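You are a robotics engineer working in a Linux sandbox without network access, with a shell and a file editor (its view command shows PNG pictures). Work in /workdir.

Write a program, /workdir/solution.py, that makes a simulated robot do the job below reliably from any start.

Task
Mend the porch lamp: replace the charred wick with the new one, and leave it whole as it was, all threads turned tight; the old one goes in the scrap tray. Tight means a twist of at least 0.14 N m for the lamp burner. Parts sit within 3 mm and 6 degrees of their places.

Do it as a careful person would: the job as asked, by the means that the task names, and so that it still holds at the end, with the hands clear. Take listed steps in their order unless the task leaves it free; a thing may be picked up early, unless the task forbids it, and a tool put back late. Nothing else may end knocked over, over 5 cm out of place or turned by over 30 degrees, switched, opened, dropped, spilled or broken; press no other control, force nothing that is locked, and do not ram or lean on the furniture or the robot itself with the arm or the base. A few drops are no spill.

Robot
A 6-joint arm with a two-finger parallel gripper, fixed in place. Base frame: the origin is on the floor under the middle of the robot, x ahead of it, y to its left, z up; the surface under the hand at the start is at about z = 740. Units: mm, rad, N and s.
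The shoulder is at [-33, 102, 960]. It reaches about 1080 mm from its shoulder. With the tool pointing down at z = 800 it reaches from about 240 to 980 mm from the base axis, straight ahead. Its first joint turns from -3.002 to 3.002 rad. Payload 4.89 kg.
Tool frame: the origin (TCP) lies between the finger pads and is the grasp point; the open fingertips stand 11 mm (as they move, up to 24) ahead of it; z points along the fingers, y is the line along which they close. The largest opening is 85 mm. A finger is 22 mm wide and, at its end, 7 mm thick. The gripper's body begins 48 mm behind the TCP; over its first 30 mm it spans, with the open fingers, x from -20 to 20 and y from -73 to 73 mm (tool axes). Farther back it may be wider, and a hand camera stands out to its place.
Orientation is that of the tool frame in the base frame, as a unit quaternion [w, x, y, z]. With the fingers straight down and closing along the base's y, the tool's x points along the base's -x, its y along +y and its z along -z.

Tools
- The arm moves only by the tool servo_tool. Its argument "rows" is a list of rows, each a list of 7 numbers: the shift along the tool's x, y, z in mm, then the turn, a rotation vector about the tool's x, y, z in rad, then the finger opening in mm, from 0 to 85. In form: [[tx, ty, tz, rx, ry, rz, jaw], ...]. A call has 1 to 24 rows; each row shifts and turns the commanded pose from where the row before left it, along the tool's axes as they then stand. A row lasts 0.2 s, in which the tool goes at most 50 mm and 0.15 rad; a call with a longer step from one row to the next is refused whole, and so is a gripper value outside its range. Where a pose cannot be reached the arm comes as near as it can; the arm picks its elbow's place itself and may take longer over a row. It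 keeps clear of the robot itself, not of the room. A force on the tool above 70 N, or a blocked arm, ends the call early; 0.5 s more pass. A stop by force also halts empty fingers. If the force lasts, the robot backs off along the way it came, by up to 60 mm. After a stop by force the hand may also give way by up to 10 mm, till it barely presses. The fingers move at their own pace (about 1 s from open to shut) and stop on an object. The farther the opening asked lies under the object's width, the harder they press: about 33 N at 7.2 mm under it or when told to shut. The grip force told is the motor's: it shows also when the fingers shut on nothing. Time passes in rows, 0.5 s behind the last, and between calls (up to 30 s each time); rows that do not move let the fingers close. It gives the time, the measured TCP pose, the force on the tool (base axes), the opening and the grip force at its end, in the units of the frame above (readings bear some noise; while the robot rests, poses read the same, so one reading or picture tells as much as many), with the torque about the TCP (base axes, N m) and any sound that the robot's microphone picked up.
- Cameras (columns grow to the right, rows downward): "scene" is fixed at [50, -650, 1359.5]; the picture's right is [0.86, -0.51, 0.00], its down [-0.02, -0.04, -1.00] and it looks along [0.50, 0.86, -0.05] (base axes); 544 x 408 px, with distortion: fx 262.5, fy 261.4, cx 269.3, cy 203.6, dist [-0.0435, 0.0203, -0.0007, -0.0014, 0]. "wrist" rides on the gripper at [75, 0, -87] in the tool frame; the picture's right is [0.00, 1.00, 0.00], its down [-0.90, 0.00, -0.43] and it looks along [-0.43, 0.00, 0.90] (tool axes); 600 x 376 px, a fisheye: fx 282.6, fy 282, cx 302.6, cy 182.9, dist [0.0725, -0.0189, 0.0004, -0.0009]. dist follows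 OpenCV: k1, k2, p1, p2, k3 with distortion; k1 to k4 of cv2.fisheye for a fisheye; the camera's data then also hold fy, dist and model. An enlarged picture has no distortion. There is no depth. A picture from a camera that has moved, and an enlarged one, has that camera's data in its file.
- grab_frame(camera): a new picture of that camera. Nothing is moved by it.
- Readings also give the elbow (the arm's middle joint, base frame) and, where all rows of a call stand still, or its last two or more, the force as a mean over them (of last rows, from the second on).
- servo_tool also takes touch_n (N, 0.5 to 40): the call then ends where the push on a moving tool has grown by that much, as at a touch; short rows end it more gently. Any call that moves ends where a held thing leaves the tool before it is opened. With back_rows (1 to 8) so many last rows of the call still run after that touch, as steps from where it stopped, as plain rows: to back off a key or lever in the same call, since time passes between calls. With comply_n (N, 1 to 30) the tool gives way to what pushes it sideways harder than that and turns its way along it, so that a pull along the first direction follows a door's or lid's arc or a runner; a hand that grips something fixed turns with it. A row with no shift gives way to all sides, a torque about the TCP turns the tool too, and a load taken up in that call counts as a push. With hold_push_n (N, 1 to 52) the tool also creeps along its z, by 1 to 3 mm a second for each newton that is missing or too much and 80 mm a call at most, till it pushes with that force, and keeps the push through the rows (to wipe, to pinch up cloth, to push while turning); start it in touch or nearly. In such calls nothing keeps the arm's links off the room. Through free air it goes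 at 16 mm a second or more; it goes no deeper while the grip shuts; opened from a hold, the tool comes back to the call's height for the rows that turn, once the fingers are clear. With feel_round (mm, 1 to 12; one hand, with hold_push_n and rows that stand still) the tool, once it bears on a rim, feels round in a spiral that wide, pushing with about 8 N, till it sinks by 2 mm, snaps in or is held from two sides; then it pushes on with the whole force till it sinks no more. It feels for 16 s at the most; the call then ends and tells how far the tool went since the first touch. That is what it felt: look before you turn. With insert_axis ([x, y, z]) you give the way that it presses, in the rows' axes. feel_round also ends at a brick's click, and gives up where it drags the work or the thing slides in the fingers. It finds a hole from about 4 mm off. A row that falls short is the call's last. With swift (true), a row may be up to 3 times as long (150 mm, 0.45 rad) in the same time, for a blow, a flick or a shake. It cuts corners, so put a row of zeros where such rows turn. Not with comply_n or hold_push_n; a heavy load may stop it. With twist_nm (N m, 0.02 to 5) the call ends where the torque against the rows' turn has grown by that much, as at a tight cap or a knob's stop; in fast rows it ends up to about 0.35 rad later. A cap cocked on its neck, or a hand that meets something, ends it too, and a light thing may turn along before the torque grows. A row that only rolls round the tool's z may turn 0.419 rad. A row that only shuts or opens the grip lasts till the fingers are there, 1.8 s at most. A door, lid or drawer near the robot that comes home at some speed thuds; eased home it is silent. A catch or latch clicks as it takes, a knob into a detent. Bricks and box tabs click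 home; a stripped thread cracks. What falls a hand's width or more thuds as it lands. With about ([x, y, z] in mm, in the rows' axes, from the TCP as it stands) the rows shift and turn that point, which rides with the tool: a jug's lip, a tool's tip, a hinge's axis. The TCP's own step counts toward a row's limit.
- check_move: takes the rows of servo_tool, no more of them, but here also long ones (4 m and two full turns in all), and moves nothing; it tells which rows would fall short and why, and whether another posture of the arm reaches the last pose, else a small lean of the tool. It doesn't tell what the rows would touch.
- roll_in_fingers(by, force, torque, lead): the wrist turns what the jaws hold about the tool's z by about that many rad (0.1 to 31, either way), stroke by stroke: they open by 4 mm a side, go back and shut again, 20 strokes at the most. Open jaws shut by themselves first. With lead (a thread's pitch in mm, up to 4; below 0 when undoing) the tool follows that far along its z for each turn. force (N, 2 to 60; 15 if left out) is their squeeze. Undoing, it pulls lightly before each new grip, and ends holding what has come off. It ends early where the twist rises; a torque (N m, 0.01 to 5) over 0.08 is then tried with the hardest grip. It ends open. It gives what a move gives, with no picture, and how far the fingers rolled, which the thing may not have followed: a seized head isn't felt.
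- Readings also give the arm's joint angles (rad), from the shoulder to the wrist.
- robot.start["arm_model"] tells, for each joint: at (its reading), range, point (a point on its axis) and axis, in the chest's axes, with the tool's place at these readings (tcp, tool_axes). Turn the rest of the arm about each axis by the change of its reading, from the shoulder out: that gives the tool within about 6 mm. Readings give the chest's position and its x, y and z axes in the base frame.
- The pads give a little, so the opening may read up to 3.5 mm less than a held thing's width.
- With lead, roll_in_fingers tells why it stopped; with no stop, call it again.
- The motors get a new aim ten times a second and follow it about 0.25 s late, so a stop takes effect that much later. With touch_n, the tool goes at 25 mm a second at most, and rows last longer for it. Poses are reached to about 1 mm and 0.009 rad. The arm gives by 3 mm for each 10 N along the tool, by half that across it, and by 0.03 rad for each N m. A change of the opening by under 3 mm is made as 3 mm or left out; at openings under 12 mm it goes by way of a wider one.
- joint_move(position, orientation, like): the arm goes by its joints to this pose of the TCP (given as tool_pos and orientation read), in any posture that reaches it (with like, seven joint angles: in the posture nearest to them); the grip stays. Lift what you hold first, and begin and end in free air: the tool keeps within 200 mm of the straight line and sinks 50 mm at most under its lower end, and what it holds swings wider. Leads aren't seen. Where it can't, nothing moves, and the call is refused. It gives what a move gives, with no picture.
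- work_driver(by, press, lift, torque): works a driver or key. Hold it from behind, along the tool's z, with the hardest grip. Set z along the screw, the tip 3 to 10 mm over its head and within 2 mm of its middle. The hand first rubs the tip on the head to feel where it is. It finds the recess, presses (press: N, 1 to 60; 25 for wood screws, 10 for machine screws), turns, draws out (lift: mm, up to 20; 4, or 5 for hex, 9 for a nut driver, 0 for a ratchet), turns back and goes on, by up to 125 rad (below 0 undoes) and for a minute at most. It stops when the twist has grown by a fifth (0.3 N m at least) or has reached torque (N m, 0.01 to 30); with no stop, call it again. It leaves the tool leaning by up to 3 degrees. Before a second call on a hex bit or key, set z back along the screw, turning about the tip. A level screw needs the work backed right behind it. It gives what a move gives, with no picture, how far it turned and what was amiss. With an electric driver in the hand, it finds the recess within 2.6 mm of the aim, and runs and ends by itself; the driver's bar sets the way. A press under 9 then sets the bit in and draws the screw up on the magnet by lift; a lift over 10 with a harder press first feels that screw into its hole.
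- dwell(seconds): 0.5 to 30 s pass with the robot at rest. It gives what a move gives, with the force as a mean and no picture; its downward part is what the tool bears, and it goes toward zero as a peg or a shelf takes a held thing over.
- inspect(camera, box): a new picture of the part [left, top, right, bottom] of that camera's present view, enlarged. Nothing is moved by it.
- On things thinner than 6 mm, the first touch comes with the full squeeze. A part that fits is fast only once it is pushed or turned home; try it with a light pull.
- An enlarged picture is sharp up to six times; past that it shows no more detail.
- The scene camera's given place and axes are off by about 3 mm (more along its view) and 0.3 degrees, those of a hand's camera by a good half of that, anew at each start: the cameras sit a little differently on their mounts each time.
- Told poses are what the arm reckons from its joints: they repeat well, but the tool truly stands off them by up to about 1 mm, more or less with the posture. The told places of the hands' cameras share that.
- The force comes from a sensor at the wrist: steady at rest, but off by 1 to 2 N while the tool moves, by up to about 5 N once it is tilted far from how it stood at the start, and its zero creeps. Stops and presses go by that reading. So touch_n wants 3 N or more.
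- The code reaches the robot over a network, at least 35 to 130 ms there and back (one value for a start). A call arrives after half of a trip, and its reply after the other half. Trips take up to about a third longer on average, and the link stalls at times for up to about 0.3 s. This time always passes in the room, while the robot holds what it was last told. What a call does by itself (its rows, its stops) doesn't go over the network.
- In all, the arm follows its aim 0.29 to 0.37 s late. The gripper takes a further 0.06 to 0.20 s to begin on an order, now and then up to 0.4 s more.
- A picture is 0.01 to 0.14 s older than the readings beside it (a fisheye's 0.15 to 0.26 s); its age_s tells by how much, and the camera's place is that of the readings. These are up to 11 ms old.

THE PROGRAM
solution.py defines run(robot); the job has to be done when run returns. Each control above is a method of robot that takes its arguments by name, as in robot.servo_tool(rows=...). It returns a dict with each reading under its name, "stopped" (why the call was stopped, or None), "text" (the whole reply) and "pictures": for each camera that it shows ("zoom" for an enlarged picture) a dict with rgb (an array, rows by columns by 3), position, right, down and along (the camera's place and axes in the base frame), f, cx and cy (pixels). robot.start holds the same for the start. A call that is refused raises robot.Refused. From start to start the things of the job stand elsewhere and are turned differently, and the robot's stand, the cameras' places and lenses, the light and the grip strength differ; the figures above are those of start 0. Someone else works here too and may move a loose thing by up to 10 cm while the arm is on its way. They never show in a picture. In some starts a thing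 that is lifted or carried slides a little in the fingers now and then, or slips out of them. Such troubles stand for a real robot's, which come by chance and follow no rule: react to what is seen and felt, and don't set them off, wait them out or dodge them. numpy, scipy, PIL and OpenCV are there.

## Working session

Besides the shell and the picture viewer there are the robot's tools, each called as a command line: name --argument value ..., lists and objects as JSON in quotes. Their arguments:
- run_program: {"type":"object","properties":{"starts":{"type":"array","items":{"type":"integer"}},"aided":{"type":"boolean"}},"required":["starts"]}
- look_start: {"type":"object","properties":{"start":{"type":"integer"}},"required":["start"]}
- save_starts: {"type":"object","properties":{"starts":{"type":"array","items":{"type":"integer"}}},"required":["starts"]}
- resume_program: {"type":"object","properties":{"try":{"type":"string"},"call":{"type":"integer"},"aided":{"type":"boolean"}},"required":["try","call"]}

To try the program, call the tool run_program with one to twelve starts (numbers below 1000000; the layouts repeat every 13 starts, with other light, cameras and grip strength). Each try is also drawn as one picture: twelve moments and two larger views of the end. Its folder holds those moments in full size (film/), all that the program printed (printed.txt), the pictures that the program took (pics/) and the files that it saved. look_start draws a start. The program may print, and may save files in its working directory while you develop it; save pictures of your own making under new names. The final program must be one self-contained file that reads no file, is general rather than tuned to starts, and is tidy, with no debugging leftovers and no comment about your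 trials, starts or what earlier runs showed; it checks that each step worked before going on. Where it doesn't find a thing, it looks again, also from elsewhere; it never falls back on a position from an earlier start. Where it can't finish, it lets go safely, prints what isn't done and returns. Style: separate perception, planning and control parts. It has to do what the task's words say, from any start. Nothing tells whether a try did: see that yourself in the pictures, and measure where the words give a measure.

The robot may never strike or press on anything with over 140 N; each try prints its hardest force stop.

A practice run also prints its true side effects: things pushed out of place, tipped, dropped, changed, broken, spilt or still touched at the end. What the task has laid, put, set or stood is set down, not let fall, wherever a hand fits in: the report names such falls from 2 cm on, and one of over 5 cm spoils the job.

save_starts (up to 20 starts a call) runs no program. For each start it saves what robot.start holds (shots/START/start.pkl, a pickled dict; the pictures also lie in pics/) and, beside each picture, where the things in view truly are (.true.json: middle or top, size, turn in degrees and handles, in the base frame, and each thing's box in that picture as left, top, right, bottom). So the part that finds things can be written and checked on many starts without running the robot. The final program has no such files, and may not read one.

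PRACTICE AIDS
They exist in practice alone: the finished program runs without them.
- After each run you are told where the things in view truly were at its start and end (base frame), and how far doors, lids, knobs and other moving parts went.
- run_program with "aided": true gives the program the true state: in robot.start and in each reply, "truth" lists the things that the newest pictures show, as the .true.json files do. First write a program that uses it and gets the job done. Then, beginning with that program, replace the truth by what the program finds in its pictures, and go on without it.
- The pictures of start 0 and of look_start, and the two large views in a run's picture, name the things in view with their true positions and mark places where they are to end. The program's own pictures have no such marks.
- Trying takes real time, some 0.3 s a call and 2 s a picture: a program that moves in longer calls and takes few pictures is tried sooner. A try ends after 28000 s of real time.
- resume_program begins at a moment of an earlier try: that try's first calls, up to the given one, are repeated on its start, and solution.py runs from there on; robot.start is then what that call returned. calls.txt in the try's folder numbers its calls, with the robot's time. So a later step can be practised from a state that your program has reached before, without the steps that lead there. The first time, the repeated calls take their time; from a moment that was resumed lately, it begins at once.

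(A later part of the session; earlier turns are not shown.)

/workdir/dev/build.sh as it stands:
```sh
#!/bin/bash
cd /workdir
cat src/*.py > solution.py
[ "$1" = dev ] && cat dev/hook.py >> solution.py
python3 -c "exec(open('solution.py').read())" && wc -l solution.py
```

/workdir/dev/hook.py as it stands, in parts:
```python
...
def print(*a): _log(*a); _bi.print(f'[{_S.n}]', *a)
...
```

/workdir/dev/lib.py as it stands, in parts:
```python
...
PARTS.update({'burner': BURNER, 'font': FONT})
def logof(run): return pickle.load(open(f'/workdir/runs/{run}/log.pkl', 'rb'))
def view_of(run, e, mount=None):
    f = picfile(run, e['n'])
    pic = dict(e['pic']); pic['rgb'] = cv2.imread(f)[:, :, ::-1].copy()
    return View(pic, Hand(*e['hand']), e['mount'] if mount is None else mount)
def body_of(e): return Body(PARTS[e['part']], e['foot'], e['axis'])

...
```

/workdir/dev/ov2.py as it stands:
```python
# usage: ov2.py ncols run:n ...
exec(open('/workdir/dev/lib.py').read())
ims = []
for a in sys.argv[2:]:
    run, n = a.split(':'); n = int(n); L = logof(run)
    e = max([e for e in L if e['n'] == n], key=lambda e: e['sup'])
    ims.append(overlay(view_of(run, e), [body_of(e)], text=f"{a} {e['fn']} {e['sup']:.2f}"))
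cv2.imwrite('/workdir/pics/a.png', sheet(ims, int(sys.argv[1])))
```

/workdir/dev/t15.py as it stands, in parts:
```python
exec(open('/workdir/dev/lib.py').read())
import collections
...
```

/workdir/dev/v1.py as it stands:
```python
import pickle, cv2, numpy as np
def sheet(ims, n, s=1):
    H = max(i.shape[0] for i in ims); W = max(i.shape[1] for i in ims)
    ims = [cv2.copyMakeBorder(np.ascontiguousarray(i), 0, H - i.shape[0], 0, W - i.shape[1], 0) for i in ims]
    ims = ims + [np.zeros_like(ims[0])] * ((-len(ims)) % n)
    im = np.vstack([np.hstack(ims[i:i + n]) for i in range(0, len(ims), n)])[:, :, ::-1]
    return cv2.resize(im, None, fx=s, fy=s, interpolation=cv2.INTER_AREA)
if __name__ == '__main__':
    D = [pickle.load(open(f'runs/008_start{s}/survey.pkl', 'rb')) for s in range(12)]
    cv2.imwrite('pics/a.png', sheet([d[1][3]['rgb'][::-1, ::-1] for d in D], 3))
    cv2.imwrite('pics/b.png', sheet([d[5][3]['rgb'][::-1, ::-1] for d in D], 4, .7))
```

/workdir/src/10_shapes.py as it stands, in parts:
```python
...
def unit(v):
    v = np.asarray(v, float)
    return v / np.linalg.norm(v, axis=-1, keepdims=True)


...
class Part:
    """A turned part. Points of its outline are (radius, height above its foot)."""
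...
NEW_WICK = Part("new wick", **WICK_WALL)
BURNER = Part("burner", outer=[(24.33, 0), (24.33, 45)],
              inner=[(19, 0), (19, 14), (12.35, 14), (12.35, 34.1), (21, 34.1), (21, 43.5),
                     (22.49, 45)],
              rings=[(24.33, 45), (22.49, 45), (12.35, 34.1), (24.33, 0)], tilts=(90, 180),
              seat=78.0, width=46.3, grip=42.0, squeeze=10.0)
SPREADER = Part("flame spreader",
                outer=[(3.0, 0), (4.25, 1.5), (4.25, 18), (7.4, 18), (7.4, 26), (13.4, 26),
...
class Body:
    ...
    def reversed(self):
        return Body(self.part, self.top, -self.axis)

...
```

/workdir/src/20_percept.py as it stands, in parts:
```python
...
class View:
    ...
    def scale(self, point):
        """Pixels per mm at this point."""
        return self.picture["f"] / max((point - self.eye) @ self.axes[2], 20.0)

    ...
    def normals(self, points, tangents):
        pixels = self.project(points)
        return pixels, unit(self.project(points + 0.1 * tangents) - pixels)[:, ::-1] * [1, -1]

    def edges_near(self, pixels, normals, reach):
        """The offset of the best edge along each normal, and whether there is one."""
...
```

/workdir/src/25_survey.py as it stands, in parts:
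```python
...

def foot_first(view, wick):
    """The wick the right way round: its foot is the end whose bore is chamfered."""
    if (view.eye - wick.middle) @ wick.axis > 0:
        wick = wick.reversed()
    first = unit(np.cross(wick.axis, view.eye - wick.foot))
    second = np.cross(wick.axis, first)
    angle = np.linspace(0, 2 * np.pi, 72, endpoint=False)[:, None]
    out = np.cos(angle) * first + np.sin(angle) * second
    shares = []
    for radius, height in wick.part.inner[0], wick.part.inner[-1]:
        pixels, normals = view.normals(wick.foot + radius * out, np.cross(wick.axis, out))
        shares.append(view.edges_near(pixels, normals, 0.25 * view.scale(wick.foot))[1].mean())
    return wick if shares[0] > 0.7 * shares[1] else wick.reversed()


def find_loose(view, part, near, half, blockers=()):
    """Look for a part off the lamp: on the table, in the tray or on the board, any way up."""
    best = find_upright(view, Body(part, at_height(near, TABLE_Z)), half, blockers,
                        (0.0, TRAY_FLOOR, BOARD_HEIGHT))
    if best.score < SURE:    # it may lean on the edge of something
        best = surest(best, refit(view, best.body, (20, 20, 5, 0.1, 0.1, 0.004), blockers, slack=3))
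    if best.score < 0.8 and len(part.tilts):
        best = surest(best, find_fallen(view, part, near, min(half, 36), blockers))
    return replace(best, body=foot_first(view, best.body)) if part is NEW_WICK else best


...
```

```bash
cd /workdir && python3 dev/ov2.py 3 025_start112:257 025_start112:260 025_start112:278 025_start112:296 024_start0:203 024_start0:335; grep -n "find_fallen" runs/025_start112/log.txt | head -20
```

```text
332:  * find_fallen burner mid [679.3   99.69 764.99] foot_z 765.1 ax [0.712, -0.703, -0.004] sup 0.24 view 0.78 (0.5s)  TRUE [697.0, 51.0, 763.0] yaw -149.0 tilt 90
336:  * find_fallen burner mid [702.2   76.62 764.46] foot_z 764.5 ax [0.735, -0.678, -0.001] sup 0.18 view 0.95 (1.5s)  TRUE [697.0, 51.0, 763.0] yaw -149.0 tilt 90
344:  * find_fallen burner mid [696.81  53.01 763.88] foot_z 763.9 ax [0.516, -0.857, 0.0] sup 0.86 view 1.00 (1.7s)  TRUE [697.0, 51.0, 763.0] yaw -149.0 tilt 90
349:  * find_fallen burner mid [696.56  51.11 762.73] foot_z 762.7 ax [0.515, -0.857, 0.001] sup 0.91 view 1.00 (0.8s)  TRUE [697.0, 51.0, 763.0] yaw -149.0 tilt 90
375:  * find_fallen burner mid [348.91 513.29 763.18] foot_z 763.2 ax [0.154, 0.988, 0.001] sup 0.97 view 1.00 (0.6s)  TRUE [349.0, 513.0, 763.0] yaw 171.0 tilt 90
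401:  * find_fallen burner mid [347.08 513.03 763.33] foot_z 763.3 ax [0.162, 0.987, 0.001] sup 0.93 view 1.00 (0.5s)  TRUE [347.0, 513.0, 763.0] yaw -9.0 tilt 90
428:  * find_fallen burner mid [348.13 512.68 763.05] foot_z 763.0 ax [0.164, 0.987, 0.001] sup 0.97 view 1.00 (0.6s)  TRUE [348.0, 513.0, 763.0] yaw 170.0 tilt 90
454:  * find_fallen burner mid [348.22 511.43 763.01] foot_z 763.0 ax [0.159, 0.987, 0.001] sup 0.98 view 1.00 (0.6s)  TRUE [348.0, 511.0, 763.0] yaw -9.0 tilt 90
480:  * find_fallen burner mid [348.65 513.13 763.24] foot_z 763.2 ax [0.157, 0.988, 0.001] sup 0.94 view 1.00 (0.6s)  TRUE [349.0, 513.0, 763.0] yaw 171.0 tilt 90
507:  * find_fallen burner mid [348.62 513.31 763.35] foot_z 763.3 ax [0.156, 0.988, 0.001] sup 0.96 view 1.00 (0.6s)  TRUE [348.0, 513.0, 763.0] yaw -9.0 tilt 90
533:  * find_fallen burner mid [348.62 512.64 763.01] foot_z 763.0 ax [0.161, 0.987, 0.001] sup 0.96 view 1.00 (0.6s)  TRUE [349.0, 512.0, 763.0] yaw 171.0 tilt 90
560:  * find_fallen burner mid [349.2  512.98 763.08] foot_z 763.1 ax [0.163, 0.987, 0.001] sup 0.96 view 1.00 (0.6s)  TRUE [349.0, 513.0, 763.0] yaw -10.0 tilt 90
587:  * find_fallen burner mid [348.91 513.27 763.  ] foot_z 763.0 ax [0.159, 0.987, 0.001] sup 0.95 view 1.00 (0.6s)  TRUE [349.0, 513.0, 763.0] yaw 171.0 tilt 90
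613:  * find_fallen burner mid [348.14 512.32 763.25] foot_z 763.2 ax [0.161, 0.987, 0.001] sup 0.95 view 1.00 (0.6s)  TRUE [348.0, 512.0, 763.0] yaw -9.0 tilt 90
639:  * find_fallen burner mid [349.19 512.32 762.84] foot_z 762.8 ax [0.157, 0.988, 0.001] sup 0.96 view 1.00 (0.7s)  TRUE [349.0, 512.0, 763.0] yaw 171.0 tilt 90
666:  * find_fallen burner mid [348.03 512.4  763.1 ] foot_z 763.1 ax [0.159, 0.987, 0.002] sup 0.96 view 1.00 (0.5s)  TRUE [348.0, 512.0, 763.0] yaw -9.0 tilt 90
692:  * find_fallen burner mid [349.12 512.9  763.3 ] foot_z 763.3 ax [0.161, 0.987, 0.001] sup 0.96 view 1.00 (0.6s)  TRUE [349.0, 513.0, 763.0] yaw 171.0 tilt 90
718:  * find_fallen burner mid [348.51 513.16 762.92] foot_z 762.9 ax [0.161, 0.987, 0.001] sup 0.94 view 1.00 (0.5s)  TRUE [348.0, 513.0, 763.0] yaw -9.0 tilt 90
```

View /workdir/pics/a.png

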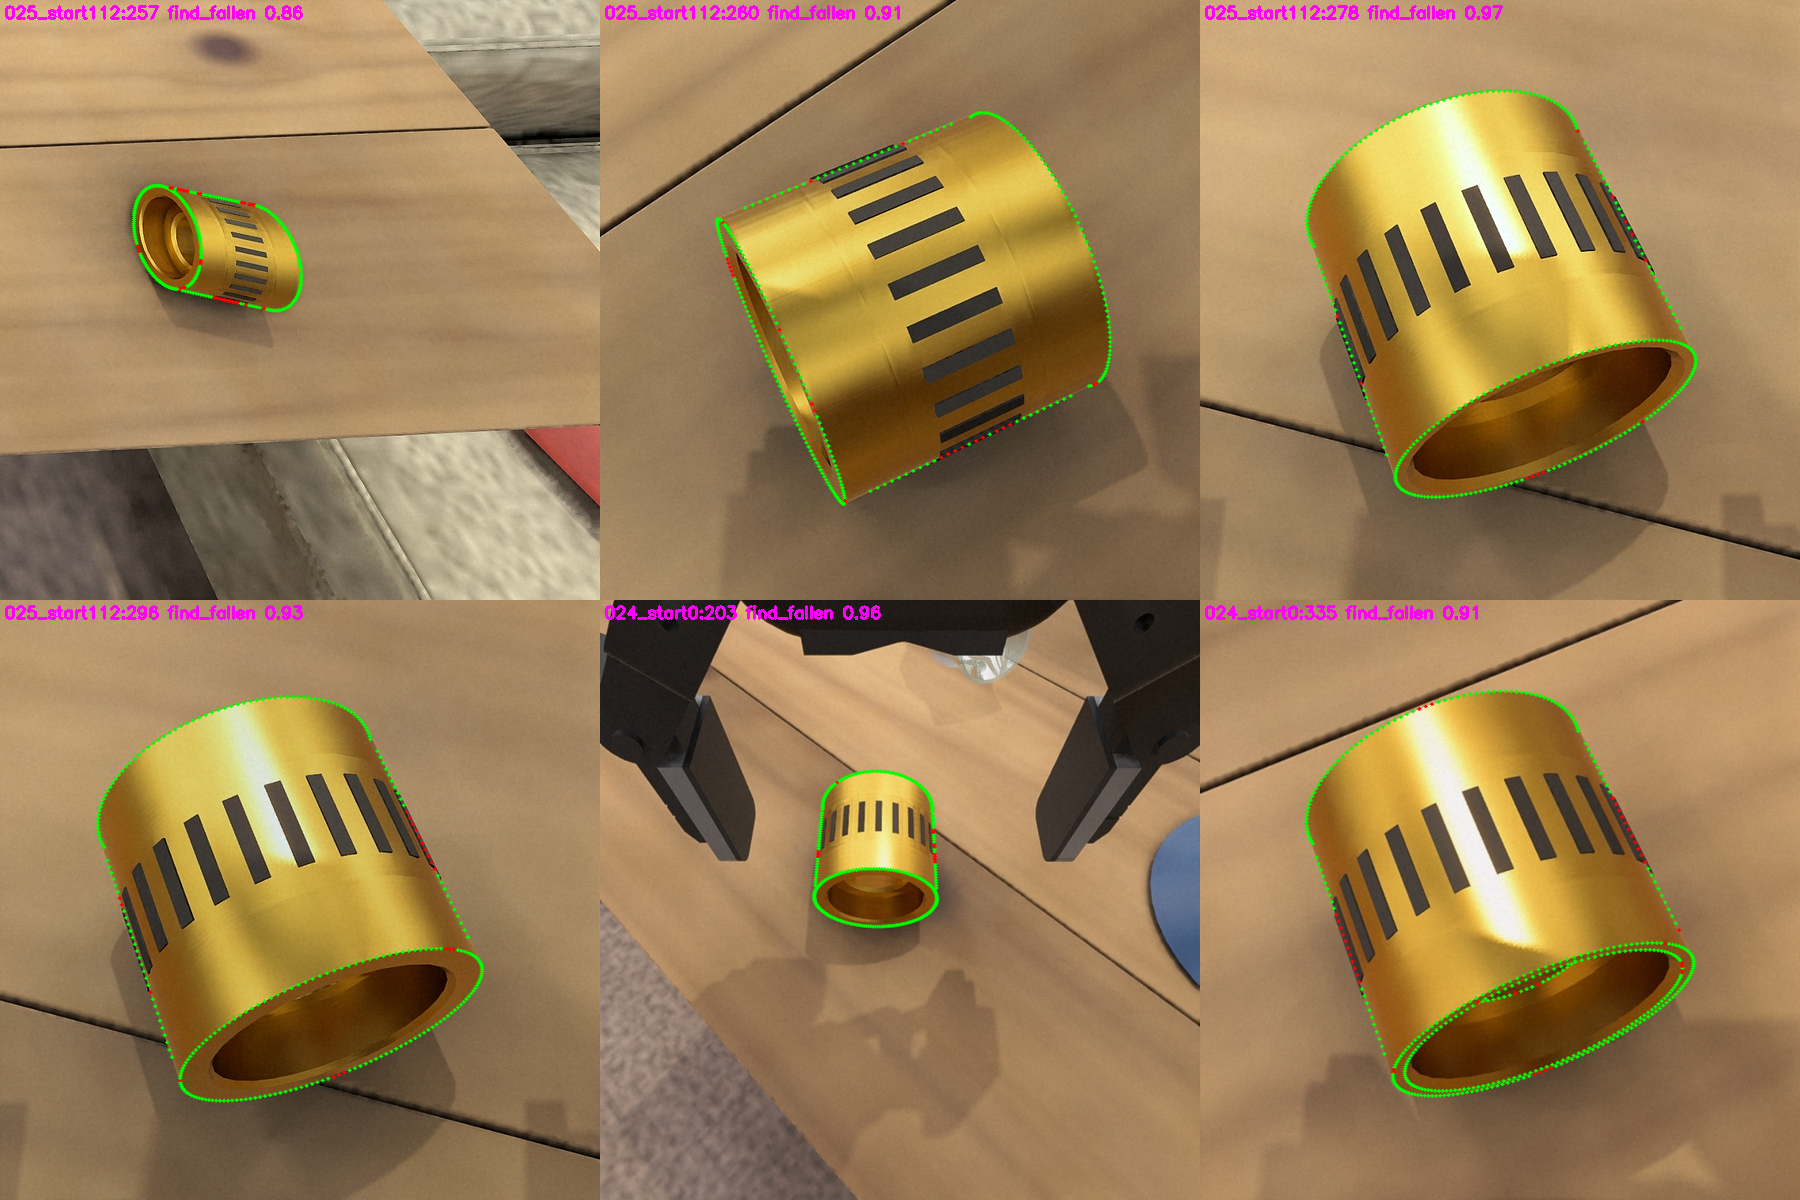

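```bash
cd /workdir && cat > dev/t16.py <<'EOF'
exec(open('/workdir/dev/lib.py').read())
radii = np.arange(16.5, 24.1, .5)
print(' ' * 40, ' '.join(f'{r:4.1f}' for r in radii))
for a in sys.argv[1:]:
    run, n = a.split(':'); n = int(n); L = logof(run)
    e = max([e for e in L if e['n'] == n], key=lambda e: e['sup'])
    view = view_of(run, e); b = body_of(e)
    if (view.eye - b.middle) @ b.axis > 0: b = b.reversed()
    first = unit(np.cross(b.axis, view.eye - b.foot)); second = np.cross(b.axis, first)
    angle = np.linspace(0, 2 * np.pi, 72, endpoint=False)[:, None]
    out = np.cos(angle) * first + np.sin(angle) * second
    sh = []
    for r in radii:
        px, nn = view.normals(b.foot + r * out, np.cross(b.axis, out))
        off, ok = view.edges_near(px, nn, 2.0)
        sh.append((ok & (abs(off) < .7 + .12 * view.scale(b.foot))).mean())
    print(f'{a:20s} face {-unit(view.eye - b.foot) @ b.axis:.2f} sc {view.scale(b.foot):.1f}', ' '.join(f'{s:4.2f}' for s in sh))
EOF
python3 dev/t16.py 025_start112:257 025_start112:260 025_start112:278 025_start112:296 025_start112:314 025_start112:332 024_start0:203 024_start0:206 024_start0:314 024_start0:335; grep -n "find_upright burner" runs/025_start11[0-4]/log.txt | head -40
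```

```text
                                         16.5 17.0 17.5 18.0 18.5 19.0 19.5 20.0 20.5 21.0 21.5 22.0 22.5 23.0 23.5 24.0
025_start112:257     face 0.55 sc 1.9 0.06 0.32 0.33 0.39 0.19 0.08 0.46 0.81 0.67 0.03 0.00 0.00 0.00 0.06 0.18 0.86
025_start112:260     face 0.07 sc 6.3 0.07 0.08 0.08 0.14 0.32 0.43 0.72 0.82 0.75 0.64 0.64 0.50 0.46 0.62 0.78 0.86
025_start112:278     face 0.30 sc 6.6 0.24 0.17 0.11 0.11 0.12 0.14 0.08 0.04 0.04 0.03 0.03 0.28 0.86 0.43 0.18 0.74
025_start112:296     face 0.30 sc 6.6 0.29 0.19 0.14 0.11 0.07 0.10 0.39 0.96 0.53 0.04 0.00 0.00 0.01 0.07 0.21 0.69
runs/025_start110/log.txt:133:  * find_upright burner mid [563.57 606.4  840.9 ] foot_z 818.4 ax [0.001, 0.0, 1.0] sup 0.93 view 0.94 (0.4s)  TRUE [564.0, 606.0, 841.0] yaw -59.0 tilt 0
runs/025_start110/log.txt:202:  * find_upright burner mid [692.05 165.79 762.4 ] foot_z 739.9 ax [0.0, 0.001, 1.0] sup 0.96 view 1.00 (0.1s)  TRUE [692.0, 166.0, 762.0] yaw -112.0 tilt 0
runs/025_start110/log.txt:288:  * find_upright burner mid [691.77 165.46 762.33] foot_z 739.8 ax [0.0, 0.0, 1.0] sup 0.96 view 1.00 (0.2s)  TRUE [692.0, 166.0, 762.0] yaw -112.0 tilt 0
runs/025_start110/log.txt:320:  * find_upright burner mid [563.44 606.64 849.73] foot_z 827.2 ax [-0.0, 0.0, 1.0] sup 0.92 view 1.00 (0.3s)  TRUE [564.0, 606.0, 850.0] yaw -77.0 tilt 0
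runs/025_start110/log.txt:383:  * find_upright burner mid [563.37 605.89 841.04] foot_z 818.5 ax [0.001, 0.0, 1.0] sup 0.97 view 0.88 (0.3s)  TRUE [564.0, 606.0, 841.0] yaw -79.0 tilt 0
runs/025_start110/log.txt:420:  * find_upright burner mid [563.34 606.16 841.52] foot_z 819.0 ax [0.001, -0.0, 1.0] sup 0.97 view 0.92 (0.5s)  TRUE [564.0, 606.0, 841.0] yaw -79.0 tilt 0
runs/025_start111/log.txt:133:  * find_upright burner mid [529.35 578.07 841.02] foot_z 818.5 ax [0.0, -0.001, 1.0] sup 0.95 view 0.94 (0.4s)  TRUE [530.0, 578.0, 841.0] yaw -51.0 tilt 0
runs/025_start111/log.txt:202:  * find_upright burner mid [ 69.49 727.08 762.61] foot_z 740.1 ax [0.002, -0.002, 1.0] sup 0.94 view 1.00 (0.1s)  TRUE [69.0, 727.0, 762.0] yaw -37.0 tilt 0
runs/025_start111/log.txt:289:  * find_upright burner mid [ 69.4  726.93 762.77] foot_z 740.3 ax [0.003, -0.002, 1.0] sup 0.97 view 1.00 (0.2s)  TRUE [69.0, 727.0, 762.0] yaw -37.0 tilt 0
runs/025_start111/log.txt:321:  * find_upright burner mid [529.62 577.87 849.96] foot_z 827.5 ax [0.002, -0.002, 1.0] sup 0.93 view 1.00 (0.4s)  TRUE [529.0, 578.0, 850.0] yaw -75.0 tilt 0
runs/025_start111/log.txt:385:  * find_upright burner mid [529.56 578.09 840.89] foot_z 818.4 ax [0.002, -0.004, 1.0] sup 0.95 view 0.89 (0.3s)  TRUE [529.0, 578.0, 841.0] yaw -78.0 tilt 0
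runs/025_start111/log.txt:426:  * find_upright burner mid [529.54 578.08 840.89] foot_z 818.4 ax [0.002, -0.003, 1.0] sup 0.98 view 0.91 (0.5s)  TRUE [529.0, 578.0, 841.0] yaw -78.0 tilt 0
runs/025_start112/log.txt:134:  * find_upright burner mid [650.04 554.6  840.87] foot_z 818.4 ax [-0.0, -0.0, 1.0] sup 0.96 view 0.94 (0.4s)  TRUE [650.0, 555.0, 841.0] yaw -42.0 tilt 0
runs/025_start112/log.txt:195:  * find_upright burner mid [649.58 554.76 849.67] foot_z 827.2 ax [0.001, -0.001, 1.0] sup 0.96 view 1.00 (0.4s)  TRUE [650.0, 555.0, 850.0] yaw 83.0 tilt 0
runs/025_start112/log.txt:226:  * find_upright burner mid [698.69 112.96 762.21] foot_z 739.7 ax [0.001, -0.001, 1.0] sup 0.98 view 1.00 (0.1s)  TRUE [699.0, 113.0, 762.0] yaw -148.0 tilt 0
runs/025_start112/log.txt:313:  * find_upright burner mid [698.63 113.17 762.48] foot_z 740.0 ax [0.001, -0.001, 1.0] sup 0.97 view 1.00 (0.1s)  TRUE [699.0, 113.0, 762.0] yaw -148.0 tilt 0
runs/025_start112/log.txt:331:  * find_upright burner mid [681.67 107.97 766.53] foot_z 744.0 ax [0.001, 0.0, 1.0] sup 0.06 view 1.00 (0.1s)  TRUE [697.0, 51.0, 763.0] yaw -149.0 tilt 90
runs/025_start112/log.txt:335:  * find_upright burner mid [695.16  51.84 766.41] foot_z 743.9 ax [-0.0, -0.001, 1.0] sup 0.21 view 0.90 (0.6s)  TRUE [697.0, 51.0, 763.0] yaw -149.0 tilt 90
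runs/025_start112/log.txt:343:  * find_upright burner mid [695.49  54.89 766.48] foot_z 744.0 ax [0.0, -0.0, 1.0] sup 0.22 view 1.00 (0.2s)  TRUE [697.0, 51.0, 763.0] yaw -149.0 tilt 90
runs/025_start112/log.txt:348:  * find_upright burner mid [701.06  52.83 762.37] foot_z 739.9 ax [-0.0, 0.001, 1.0] sup 0.18 view 1.00 (0.2s)  TRUE [697.0, 51.0, 763.0] yaw -149.0 tilt 90
runs/025_start112/log.txt:374:  * find_upright burner mid [348.48 512.74 766.43] foot_z 743.9 ax [-0.001, -0.0, 1.0] sup 0.20 view 1.00 (0.1s)  TRUE [349.0, 513.0, 763.0] yaw 171.0 tilt 90
runs/025_start112/log.txt:400:  * find_upright burner mid [346.93 514.08 762.52] foot_z 740.0 ax [0.001, -0.001, 1.0] sup 0.18 view 1.00 (0.1s)  TRUE [347.0, 513.0, 763.0] yaw -9.0 tilt 90
runs/025_start112/log.txt:427:  * find_upright burner mid [347.64 511.94 766.45] foot_z 743.9 ax [-0.0, 0.0, 1.0] sup 0.20 view 1.00 (0.1s)  TRUE [348.0, 513.0, 763.0] yaw 170.0 tilt 90
runs/025_start112/log.txt:453:  * find_upright burner mid [348.47 512.11 762.29] foot_z 739.8 ax [0.0, 0.001, 1.0] sup 0.18 view 1.00 (0.1s)  TRUE [348.0, 511.0, 763.0] yaw -9.0 tilt 90
runs/025_start112/log.txt:479:  * find_upright burner mid [348.2  512.5  766.49] foot_z 744.0 ax [-0.0, 0.0, 1.0] sup 0.18 view 1.00 (0.1s)  TRUE [349.0, 513.0, 763.0] yaw 171.0 tilt 90
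runs/025_start112/log.txt:506:  * find_upright burner mid [348.53 512.72 766.33] foot_z 743.8 ax [-0.003, 0.001, 1.0] sup 0.18 view 1.00 (0.2s)  TRUE [348.0, 513.0, 763.0] yaw -9.0 tilt 90
runs/025_start112/log.txt:532:  * find_upright burner mid [348.14 511.88 766.45] foot_z 744.0 ax [0.002, 0.001, 1.0] sup 0.19 view 1.00 (0.2s)  TRUE [349.0, 512.0, 763.0] yaw 171.0 tilt 90
runs/025_start112/log.txt:559:  * find_upright burner mid [349.07 512.17 766.31] foot_z 743.8 ax [-0.002, 0.001, 1.0] sup 0.19 view 1.00 (0.1s)  TRUE [349.0, 513.0, 763.0] yaw -10.0 tilt 90
runs/025_start112/log.txt:586:  * find_upright burner mid [348.44 512.59 766.44] foot_z 743.9 ax [0.001, -0.0, 1.0] sup 0.19 view 1.00 (0.2s)  TRUE [349.0, 513.0, 763.0] yaw 171.0 tilt 90
runs/025_start112/log.txt:612:  * find_upright burner mid [348.34 513.16 762.37] foot_z 739.9 ax [0.002, 0.001, 1.0] sup 0.19 view 1.00 (0.2s)  TRUE [348.0, 512.0, 763.0] yaw -9.0 tilt 90
runs/025_start112/log.txt:638:  * find_upright burner mid [348.7  511.57 766.37] foot_z 743.9 ax [0.0, 0.0, 1.0] sup 0.18 view 1.00 (0.2s)  TRUE [349.0, 512.0, 763.0] yaw 171.0 tilt 90
runs/025_start112/log.txt:665:  * find_upright burner mid [347.55 511.89 766.44] foot_z 743.9 ax [0.0, 0.0, 1.0] sup 0.18 view 1.00 (0.1s)  TRUE [348.0, 512.0, 763.0] yaw -9.0 tilt 90
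runs/025_start112/log.txt:691:  * find_upright burner mid [348.6  511.86 766.7 ] foot_z 744.2 ax [0.002, -0.001, 1.0] sup 0.18 view 1.00 (0.2s)  TRUE [349.0, 513.0, 763.0] yaw 171.0 tilt 90
runs/025_start112/log.txt:717:  * find_upright burner mid [348.32 512.3  766.26] foot_z 743.8 ax [-0.003, 0.002, 1.0] sup 0.19 view 1.00 (0.1s)  TRUE [348.0, 513.0, 763.0] yaw -9.0 tilt 90
runs/025_start113/log.txt:140:  * find_upright burner mid [585.17 655.93 840.92] foot_z 818.4 ax [-0.004, 0.001, 1.0] sup 0.93 view 0.94 (0.4s)  TRUE [586.0, 656.0, 841.0] yaw -34.0 tilt 0
runs/025_start113/log.txt:209:  * find_upright burner mid [745.59 307.88 762.45] foot_z 739.9 ax [-0.004, 0.002, 1.0] sup 0.97 view 1.00 (0.1s)  TRUE [746.0, 308.0, 762.0] yaw -79.0 tilt 0
runs/025_start113/log.txt:293:  * find_upright burner mid [727.41 295.8  766.5 ] foot_z 744.0 ax [-0.0, 0.0, 1.0] sup 0.09 view 0.96 (0.2s)  TRUE [726.0, 404.0, 762.0] yaw -71.0 tilt 0
runs/025_start113/log.txt:297:  * find_upright burner mid [726.31 403.55 762.34] foot_z 739.8 ax [-0.002, -0.001, 1.0] sup 0.94 view 0.38 (0.9s)  TRUE [726.0, 404.0, 762.0] yaw -71.0 tilt 0
runs/025_start113/log.txt:303:  * find_upright burner mid [726.28 404.02 762.54] foot_z 740.0 ax [-0.004, 0.002, 1.0] sup 0.99 view 1.00 (0.2s)  TRUE [726.0, 404.0, 762.0] yaw -71.0 tilt 0
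runs/025_start113/log.txt:337:  * find_upright burner mid [585.   656.05 849.93] foot_z 827.4 ax [-0.004, 0.001, 1.0] sup 0.88 view 1.00 (0.3s)  TRUE [585.0, 656.0, 850.0] yaw -35.0 tilt 0Traceback (most recent call last):
  File "/workdir/dev/t16.py", line 6, in <module>
    e = max([e for e in L if e['n'] == n], key=lambda e: e['sup'])
ValueError: max() iterable argument is empty
```

```bash
cd /workdir && python3 - <<'EOF'
import re
p='src/10_shapes.py'; s=open(p).read()
old=s[s.index('BURNER = Part('):s.index('SPREADER = Part(')]
new='''BURNER = Part("burner", outer=[(24.33, 0), (24.33, 45)],
              inner=[(20, 0), (18.6, 1.4), (18.6, 14), (12.35, 14), (12.35, 34.1), (21, 34.1),
                     (21, 43.5), (22.49, 45)],
              rings=[(24.33, 45), (22.49, 45), (12.35, 34.1), (24.33, 0), (20, 0)],
              tilts=(90, 180), seat=78.0, width=46.3, grip=42.0, squeeze=10.0)
'''
open(p,'w').write(s.replace(old,new))
p='src/25_survey.py'; s=open(p).read()
old=s[s.index('def foot_first('):s.index('def find_loose(')]
new='''def foot_first(view, tube):
    """A tube the right way round: its two ends differ only in the width of their mouths."""
    if (view.eye - tube.middle) @ tube.axis > 0:
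        tube = tube.reversed()
    first = unit(np.cross(tube.axis, view.eye - tube.foot))
    second = np.cross(tube.axis, first)
    angle = np.linspace(0, 2 * np.pi, 72, endpoint=False)[:, None]
    out = np.cos(angle) * first + np.sin(angle) * second
    shares = []
    for radius, _ in tube.part.inner[0], tube.part.inner[-1]:
        pixels, normals = view.normals(tube.foot + radius * out, np.cross(tube.axis, out))
        shares.append(view.edges_near(pixels, normals, 0.25 * view.scale(tube.foot))[1].mean())
    return tube if shares[0] > 0.7 * shares[1] else tube.reversed()


'''
s=s.replace(old,new)
s=s.replace('''    return replace(best, body=foot_first(view, best.body)) if part is NEW_WICK else best
''','''    if part in (NEW_WICK, BURNER):
        best = replace(best, body=foot_first(view, best.body))
    return best
''')
open(p,'w').write(s)
EOF
cat > dev/t17.py <<'EOF'
exec(open('/workdir/dev/lib.py').read())
import os
def shares(view, tube):
    if (view.eye - tube.middle) @ tube.axis > 0: tube = tube.reversed()
    first = unit(np.cross(tube.axis, view.eye - tube.foot)); second = np.cross(tube.axis, first)
    angle = np.linspace(0, 2 * np.pi, 72, endpoint=False)[:, None]
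    out = np.cos(angle) * first + np.sin(angle) * second
    r = []
    for radius, _ in tube.part.inner[0], tube.part.inner[-1]:
        pixels, normals = view.normals(tube.foot + radius * out, np.cross(tube.axis, out))
        r.append(view.edges_near(pixels, normals, 0.25 * view.scale(tube.foot))[1].mean())
    return np.round(r, 2), round(-unit(view.eye - tube.foot) @ tube.axis, 2), round(view.scale(tube.foot), 1)
for d in sys.argv[2:]:
    run = os.path.basename(d)
    if not os.path.exists(d + '/log.pkl'): continue
    for e in logof(run):
        if e.get('part') == sys.argv[1] and e['fn'] in ('find_upright', 'find_fallen') and e['sup'] > .6 and e['foot'][2] < 800:
            v = view_of(run, e); b = body_of(e)
            tr = [x for x in e['truth'] or [] if sys.argv[1] in x['name']]
            print(run, e['n'], e['fn'], round(e['sup'], 2), *shares(v, b), foot_first(v, b).axis.round(2), [(t['yaw'], t['tilt']) for t in tr])
EOF
python3 dev/t17.py burner runs/019* runs/022* runs/024* runs/025* | head -90
```

```text
019_start101 157 find_upright 0.94 [0.39 1.  ] 0.85 7.1 [ 0. -0.  1.] [(-9.0, 0)]
019_start101 217 find_upright 0.95 [0.42 1.  ] 0.85 7.1 [ 0. -0.  1.] [(-9.0, 0)]
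019_start102 183 find_upright 0.97 [0.42 1.  ] 0.85 7.1 [ 0.   -0.01  1.  ] [(173.0, 0)]
019_start102 242 find_upright 0.97 [0.46 1.  ] 0.86 7.1 [ 0.   -0.01  1.  ] [(173.0, 0)]
019_start103 155 find_upright 0.95 [0.39 0.94] 0.86 7.1 [ 0. -0.  1.] [(-131.0, 0)]
019_start103 253 find_upright 0.95 [0.42 0.94] 0.86 7.0 [ 0. -0.  1.] [(-131.0, 0)]
019_start104 149 find_upright 0.97 [0.43 1.  ] 0.85 7.1 [-0. -0.  1.] [(-10.0, 0)]
019_start104 243 find_upright 0.97 [0.43 1.  ] 0.85 7.1 [-0. -0.  1.] [(-10.0, 0)]
019_start105 158 find_upright 0.97 [0.4 1. ] 0.86 7.1 [0. 0. 1.] [(-25.0, 0)]
019_start105 218 find_upright 0.97 [0.4 1. ] 0.86 7.1 [ 0. -0.  1.] [(-25.0, 0)]
019_start106 156 find_upright 0.96 [0.42 1.  ] 0.86 7.1 [-0.  0.  1.] [(-73.0, 0)]
019_start106 218 find_upright 0.95 [0.43 1.  ] 0.85 7.1 [-0.  0.  1.] [(-73.0, 0)]
022_start3 183 find_upright 0.91 [0.28 0.86] 0.79 3.0 [ 0. -0.  1.] [(-18.0, 0)]
022_start3 186 find_upright 0.98 [0.4 1. ] 0.85 7.1 [ 0. -0.  1.] [(-18.0, 0)]
022_start3 252 find_upright 0.97 [0.4 1. ] 0.85 7.1 [ 0. -0.  1.] [(-18.0, 0)]
024_start0 203 find_fallen 0.96 [0.53 0.08] 0.47 2.5 [0.04 1.   0.  ] [(-2.0, 90)]
024_start0 206 find_fallen 0.94 [0.96 0.07] 0.33 6.6 [0.04 1.   0.  ] [(-2.0, 90)]
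024_start0 314 find_fallen 0.93 [0.92 0.07] 0.33 6.6 [0.04 1.   0.  ] [(-2.0, 90)]
024_start0 335 find_fallen 0.91 [0.08 0.97] 0.29 6.6 [-0.78 -0.63 -0.  ] [(129.0, 90)]
024_start0 351 find_upright 0.97 [0.43 1.  ] 0.86 7.0 [-0. -0.  1.] [(147.0, 0)]
025_start107 161 find_upright 0.98 [0.43 1.  ] 0.85 7.1 [ 0. -0.  1.] [(30.0, 0)]
025_start107 224 find_upright 0.97 [0.43 1.  ] 0.86 7.1 [ 0. -0.  1.] [(30.0, 0)]
025_start108 165 find_upright 0.95 [0.4  0.97] 0.85 7.1 [0. 0. 1.] [(-116.0, 0)]
025_start108 259 find_upright 0.95 [0.44 0.99] 0.86 7.1 [0. 0. 1.] [(-116.0, 0)]
025_start109 164 find_upright 0.94 [0.42 0.94] 0.86 7.1 [ 0. -0.  1.] [(-162.0, 0)]
025_start109 224 find_upright 0.94 [0.42 0.96] 0.86 7.1 [ 0. -0.  1.] [(-162.0, 0)]
025_start110 160 find_upright 0.96 [0.38 0.96] 0.86 7.1 [0. 0. 1.] [(-112.0, 0)]
025_start110 221 find_upright 0.96 [0.39 0.96] 0.86 7.1 [0. 0. 1.] [(-112.0, 0)]
025_start111 160 find_upright 0.94 [0.4 1. ] 0.86 7.1 [ 0. -0.  1.] [(-37.0, 0)]
025_start111 222 find_upright 0.97 [0.39 1.  ] 0.87 7.1 [ 0. -0.  1.] [(-37.0, 0)]
025_start112 177 find_upright 0.98 [0.44 0.99] 0.85 7.1 [ 0. -0.  1.] [(-148.0, 0)]
025_start112 239 find_upright 0.97 [0.44 0.97] 0.85 7.1 [ 0. -0.  1.] [(-148.0, 0)]
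025_start112 257 find_fallen 0.86 [0.81 0.04] 0.55 1.9 [ 0.52 -0.86  0.  ] [(-149.0, 90)]
025_start112 260 find_fallen 0.91 [0.9  0.75] 0.07 6.3 [ 0.51 -0.86  0.  ] [(-149.0, 90)]
025_start112 278 find_fallen 0.97 [0.07 0.9 ] 0.3 6.6 [-0.15 -0.99 -0.  ] [(171.0, 90)]
025_start112 296 find_fallen 0.93 [0.97 0.07] 0.3 6.6 [0.16 0.99 0.  ] [(-9.0, 90)]
025_start112 315 find_fallen 0.97 [0.06 0.9 ] 0.3 6.6 [-0.16 -0.99 -0.  ] [(170.0, 90)]
025_start112 333 find_fallen 0.98 [0.96 0.06] 0.3 6.5 [0.16 0.99 0.  ] [(-9.0, 90)]
025_start112 351 find_fallen 0.94 [0.07 0.9 ] 0.3 6.6 [-0.16 -0.99 -0.  ] [(171.0, 90)]
025_start112 370 find_fallen 0.96 [0.99 0.08] 0.3 6.6 [0.16 0.99 0.  ] [(-9.0, 90)]
025_start112 388 find_fallen 0.96 [0.08 0.88] 0.3 6.6 [-0.16 -0.99 -0.  ] [(171.0, 90)]
025_start112 407 find_fallen 0.96 [0.96 0.06] 0.3 6.6 [0.16 0.99 0.  ] [(-10.0, 90)]
025_start112 426 find_fallen 0.95 [0.1  0.92] 0.3 6.6 [-0.16 -0.99 -0.  ] [(171.0, 90)]
025_start112 444 find_fallen 0.95 [0.96 0.06] 0.3 6.6 [0.16 0.99 0.  ] [(-9.0, 90)]
025_start112 462 find_fallen 0.96 [0.07 0.88] 0.3 6.6 [-0.16 -0.99 -0.  ] [(171.0, 90)]
025_start112 481 find_fallen 0.96 [0.94 0.06] 0.29 6.6 [0.16 0.99 0.  ] [(-9.0, 90)]
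025_start112 499 find_fallen 0.96 [0.07 0.86] 0.3 6.6 [-0.16 -0.99 -0.  ] [(171.0, 90)]
025_start112 517 find_fallen 0.94 [0.97 0.06] 0.3 6.6 [0.16 0.99 0.  ] [(-9.0, 90)]
025_start113 166 find_upright 0.97 [0.39 1.  ] 0.85 7.1 [-0.  0.  1.] [(-79.0, 0)]
025_start113 225 find_upright 0.94 [0.04 0.42] 0.67 2.7 [-0. -0.  1.] [(-71.0, 0)]
025_start113 229 find_upright 0.99 [0.22 1.  ] 0.94 6.8 [-0.  0.  1.] [(-71.0, 0)]
025_start114 159 find_upright 0.95 [0.38 0.96] 0.86 7.1 [ 0. -0.  1.] [(-78.0, 0)]
025_start114 224 find_upright 0.96 [0.4  0.96] 0.86 7.1 [ 0. -0.  1.] [(-78.0, 0)]
```

```bash
cd /workdir && python3 dev/t17.py "new wick" runs/015* runs/019* runs/022* runs/024* runs/025* | head -90
```

```text
015_start12 26 find_fallen 0.85 [0.07 0.61] 0.43 2.4 [-0.64 -0.77 -0.01] [(-40.0, 90)]
015_start12 190 find_fallen 0.96 [0.21 0.96] 0.31 8.2 [-0.64 -0.77 -0.01] [(-40.0, 90)]
015_start12 211 find_fallen 0.96 [0.21 0.93] 0.31 8.3 [-0.77 -0.63 -0.  ] [(-51.0, 90)]
015_start12 226 find_upright 0.97 [0. 1.] 0.86 8.9 [-0.  0.  1.] [(-50.0, 0)]
015_start3 26 find_upright 0.97 [0. 1.] 0.7 2.4 [ 0. -0.  1.] [(93.0, 0)]
015_start3 189 find_upright 0.96 [0.01 1.  ] 0.85 8.7 [ 0. -0.  1.] [(93.0, 0)]
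015_start8 27 find_upright 0.78 [0.   0.92] 0.67 2.6 [ 0. -0.  1.] [(-20.0, 0)]
015_start8 27 find_fallen 0.6 [1. 1.] 0.0 2.4 [ 0.95 -0.32  0.  ] [(-20.0, 0)]
015_start8 191 find_upright 0.93 [0.   0.97] 0.86 8.7 [-0. -0.  1.] [(-20.0, 0)]
015_start9 27 find_upright 0.95 [0. 1.] 0.69 2.7 [0. 0. 1.] [(14.0, 0)]
015_start9 188 find_upright 1.0 [0. 1.] 0.93 8.6 [-0.  0.  1.] [(14.0, 0)]
019_start101 26 find_upright 0.8 [0. 1.] 0.66 2.5 [ 0. -0.  1.] [(22.0, 0)]
019_start101 189 find_upright 0.98 [0. 1.] 0.87 9.4 [ 0. -0.  1.] [(22.0, 0)]
019_start102 26 find_upright 0.98 [0. 1.] 0.81 3.2 [-0.  0.  1.] [(-174.0, 0)]
019_start102 214 find_upright 1.0 [0. 1.] 0.94 8.7 [-0. -0.  1.] [(-174.0, 0)]
019_start103 26 find_fallen 0.85 [0.11 0.72] 0.43 2.4 [-0.64 -0.77 -0.01] [(-40.0, 90)]
019_start103 189 find_fallen 0.94 [0.12 0.93] 0.31 8.2 [-0.64 -0.77  0.  ] [(-40.0, 90)]
019_start103 209 find_fallen 0.94 [0.22 0.92] 0.32 8.3 [-0.78 -0.63 -0.  ] [(-51.0, 90)]
019_start103 225 find_upright 0.97 [0. 1.] 0.86 8.8 [ 0. -0.  1.] [(-51.0, 0)]
019_start104 27 find_fallen 0.83 [0.83 0.04] 0.6 2.6 [0.7  0.71 0.01] [(136.0, 90)]
019_start104 180 find_fallen 0.92 [0.93 0.28] 0.32 8.3 [0.7  0.71 0.  ] [(136.0, 90)]
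019_start104 201 find_fallen 0.95 [0.17 0.94] 0.33 8.3 [ 0.33 -0.94 -0.  ] [(19.0, 90)]
019_start104 216 find_upright 1.0 [0. 1.] 0.85 8.9 [ 0. -0.  1.] [(-25.0, 0)]
019_start105 29 find_upright 0.97 [0. 1.] 0.73 2.8 [0. 0. 1.] [(143.0, 0)]
019_start105 190 find_upright 0.97 [0. 1.] 0.86 8.9 [0. 0. 1.] [(143.0, 0)]
019_start106 26 find_upright 0.99 [0. 1.] 0.65 2.2 [-0. -0.  1.] [(-68.0, 0)]
019_start106 190 find_upright 0.99 [0.03 1.  ] 0.86 8.9 [-0. -0.  1.] [(-68.0, 0)]
022_start3 26 find_upright 0.93 [0. 1.] 0.7 2.4 [ 0. -0.  1.] [(93.0, 0)]
022_start3 224 find_upright 0.95 [0. 1.] 0.85 8.7 [ 0. -0.  1.] [(93.0, 0)]
024_start0 26 find_fallen 0.82 [0.85 0.04] 0.6 2.6 [0.7  0.71 0.01] [(136.0, 90)]
024_start0 247 find_fallen 0.94 [0.94 0.22] 0.31 8.3 [0.7  0.71 0.  ] [(136.0, 90)]
024_start0 269 find_fallen 0.95 [0.18 0.94] 0.31 8.3 [-0.78 -0.62 -0.  ] [(-51.0, 90)]
024_start0 284 find_upright 0.98 [0. 1.] 0.86 8.9 [-0. -0.  1.] [(-96.0, 0)]
025_start107 27 find_upright 0.95 [0. 1.] 0.7 2.4 [-0. -0.  1.] [(93.0, 0)]
025_start107 194 find_upright 0.99 [0. 1.] 0.86 8.7 [ 0. -0.  1.] [(93.0, 0)]
025_start108 27 find_fallen 0.78 [0.79 0.01] 0.64 2.3 [0.54 0.84 0.  ] [(147.0, 90)]
025_start108 198 find_fallen 0.95 [0.97 0.07] 0.37 8.2 [ 0.54  0.84 -0.  ] [(147.0, 90)]
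025_start108 216 find_fallen 0.95 [0.19 0.9 ] 0.32 8.3 [-0.04 -1.    0.  ] [(-3.0, 90)]
025_start108 231 find_upright 0.98 [0. 1.] 0.86 8.9 [0. 0. 1.] [(-2.0, 0)]
025_start109 26 find_upright 0.93 [0. 1.] 0.71 2.7 [ 0. -0.  1.] [(33.0, 0)]
025_start109 197 find_upright 0.96 [0. 1.] 0.86 8.9 [ 0.01 -0.    1.  ] [(33.0, 0)]
025_start110 27 find_upright 0.99 [0. 1.] 0.68 2.5 [0. 0. 1.] [(-150.0, 0)]
025_start110 193 find_upright 0.99 [0. 1.] 0.86 8.9 [0. 0. 1.] [(-150.0, 0)]
025_start111 26 find_upright 0.92 [0. 1.] 0.65 2.4 [ 0. -0.  1.] [(-67.0, 0)]
025_start111 193 find_upright 0.99 [0. 1.] 0.87 9.0 [ 0. -0.  1.] [(-67.0, 0)]
025_start112 26 find_upright 0.99 [0. 1.] 0.68 2.6 [0. 0. 1.] [(-20.0, 0)]
025_start112 211 find_upright 0.99 [0.03 1.  ] 0.86 8.9 [-0. -0.  1.] [(-20.0, 0)]
025_start113 30 find_upright 0.94 [0. 1.] 0.69 2.7 [-0.  0.  1.] [(14.0, 0)]
025_start113 196 find_upright 0.99 [0. 1.] 0.93 8.6 [-0.  0.  1.] [(14.0, 0)]
025_start114 26 find_upright 0.85 [0. 1.] 0.67 2.5 [0. 0. 1.] [(22.0, 0)]
025_start114 194 find_upright 0.94 [0. 1.] 0.93 3.3 [0. 0. 1.] [(18.0, 0)]
025_start114 197 find_upright 0.98 [0. 1.] 0.86 8.9 [0. 0. 1.] [(18.0, 0)]
```

```bash
cd /workdir && sed -i 's/return tube if shares\[0\] > 0.7 \* shares\[1\]/return tube if shares[0] > 0.8 * shares[1]/' src/25_survey.py && sh dev/build.sh dev && grep -n "0.8 \* shares" solution.py && sed -n 300,332p runs/025_start112/log.txt | cut -c1-220; cat runs/025_start112/printed.txt | head -20
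```

```text
1642 solution.py
561:    return tube if shares[0] > 0.8 * shares[1] else tube.reversed()
   230 t395 n2 d[0. 0. 0.] r0.00 j39  -> [650.8, 554.5, 860.1] F[0.55, 0.49, 1.04] Mz0.01 g39.6/0.1 
   231 t396 n3 d[ -0.1  -0.1 -32.5] r0.00 j39  -> [650.6, 554.3, 892.4] F[0.4, 0.6, -0.5] Mz-0.03 g39.6/0.1 
# put_on new wick
   232 t398 n2 d[-0.2 -0.  -3.4] r0.00 j85  -> [650.7, 554.3, 895.5] F[0.2, 0.2, -0.2] Mz-0.01 g84.7/0.1 
   233 t399 n3 d[0. 0. 0.] r0.00 j85  -> [650.7, 554.3, 895.6] F[0.28, 0.39, -0.18] Mz-0.02 g84.7/0.1 
   234 inspect [235, 127, 367, 259]
  * find_upright new wick mid [650.49 554.74 839.3 ] foot_z 818.4 ax [0.001, -0.001, 1.0] sup 0.99 view 0.79 (0.0s)  TRUE [651.0, 555.0, 839.0] yaw -35.0 tilt 0
# put_on burner
   235 t403 n14 d[ 161.5 -407.2   -0. ] r0.58 j85  -> [697.1, 112.5, 895.9] F[0.4, 0.4, 0.3] Mz0.0 g84.7/0.0 
   236 t404 n2 d[-1.6  0.2 -0.2] r-0.00 j85  -> [699.2, 113.5, 896.2] F[-0.3, 0.6, 0.4] Mz-0.02 g84.7/0.0 
   237 t406 n5 d[ 0.2 -0.2 75.4] r-0.00 j85  -> [699.2, 113.1, 820.8] F[0.2, -0.1, 1.1] Mz0.0 g84.7/0.1 
   238 t407 n3 d[0. 0. 0.] r0.00 j85  -> [699.2, 113.1, 821.0] F[0.11, -0.01, 0.87] Mz0.0 g84.7/0.1 
   239 inspect [218, 109, 381, 272]
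  * find_upright burner mid [698.63 113.17 762.48] foot_z 740.0 ax [0.001, -0.001, 1.0] sup 0.97 view 1.00 (0.1s)  TRUE [699.0, 113.0, 762.0] yaw -148.0 tilt 0
# pick burner [650.48 554.75 880.21]
   240 t409 n2 d[ 0.2  0.2 12.6] r-0.00 j68  -> [699.1, 113.1, 807.8] F[0.1, 0.6, 1.1] Mz0.01 g68.9/0.0 
   241 t411 n7 d[ 0.1  0.  26. ] r0.00 j68 {'touch_n': 6.0} -> [699.5, 113.1, 782.4] F[0.3, 0.2, 1.0] Mz0.0 g68.9/0.0 
   242 t413 n2 d[0. 0. 0.] r0.00 j36  -> [699.5, 113.1, 782.5] F[0.05, 0.1, 0.77] Mz0.0 g47.3/31.2 
   243 t416 n11 d[ -0.8  -0.2 -40.6] r0.00 j36 {'touch_n': 9.0} -> [700.3, 113.2, 822.9] F[0.1, 0.5, -1.1] Mz0.0 g47.3/31.1 
   244 t417 n3 d[0. 0. 0.] r0.00 j36  -> [700.3, 113.1, 823.0] F[0.26, 0.66, -1.01] Mz-0.01 g47.3/30.7 
   245 inspect [201, 130, 400, 329]
  * find_in_hand burner mid [699.42 113.29 802.76] foot_z 780.3 ax [0.001, -0.002, 1.0] sup 0.95 view 0.88 (0.0s) tool [ 0.85  0.3  42.74] moved [0.01 0.22 0.12] swing 0.000 TRUE [700.0, 113.0, 803.0] yaw -148.0 tilt 0
# insert
LOST at [699.8, 113.5, 911.9] foot 780.2085641059725 dz [  -0.    0. -105.]
   246 t419 n7 d[  -0.     0.1 -105.2] r0.00 j36  -> [699.8, 113.5, 911.9] F[0.4, 0.5, 0.4] Mz-0.01 g36.0/0.0 stopped in row 6: the held thing left the tool; the commande
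   247 t420 n2 d[0. 0. 0.] r0.00 j64  -> [699.8, 113.6, 912.2] F[0.44, 0.25, 0.0] Mz-0.02 g64.8/0.0 
Setback: the burner slipped out of the fingers.
# put_on burner
   248 t422 n4 d[ 0.9  0.3 90.9] r-0.00 j85  -> [699.3, 113.4, 821.0] F[0.5, 0.4, 0.5] Mz0.01 g84.7/0.2 
   249 t423 n3 d[0. 0. 0.] r0.00 j85  -> [699.3, 113.4, 821.2] F[0.14, 0.32, 0.5] Mz0.0 g84.7/0.0 
   250 inspect [219, 109, 382, 272]
  * find_upright burner mid [681.67 107.97 766.53] foot_z 744.0 ax [0.001, 0.0, 1.0] sup 0.06 view 1.00 (0.1s)  TRUE [697.0, 51.0, 763.0] yaw -149.0 tilt 90
  * find_fallen burner mid [679.3   99.69 764.99] foot_z 765.1 ax [0.712, -0.703, -0.004] sup 0.24 view 0.78 (0.5s)  TRUE [697.0, 51.0, 763.0] yaw -149.0 tilt 90
[148] LOST at [650.2, 554.4, 930.1] foot 870.1171986162416 dz [ -0.   0. -16.]
[149] Setback: the burner slipped out of the fingers.
[246] LOST at [699.8, 113.5, 911.9] foot 780.2085641059725 dz [  -0.    0. -105.]
[247] Setback: the burner slipped out of the fingers.
[533] Not done: fit the burner; fit the flame spreader; fit the glass chimney; fit the enamel shade.
```

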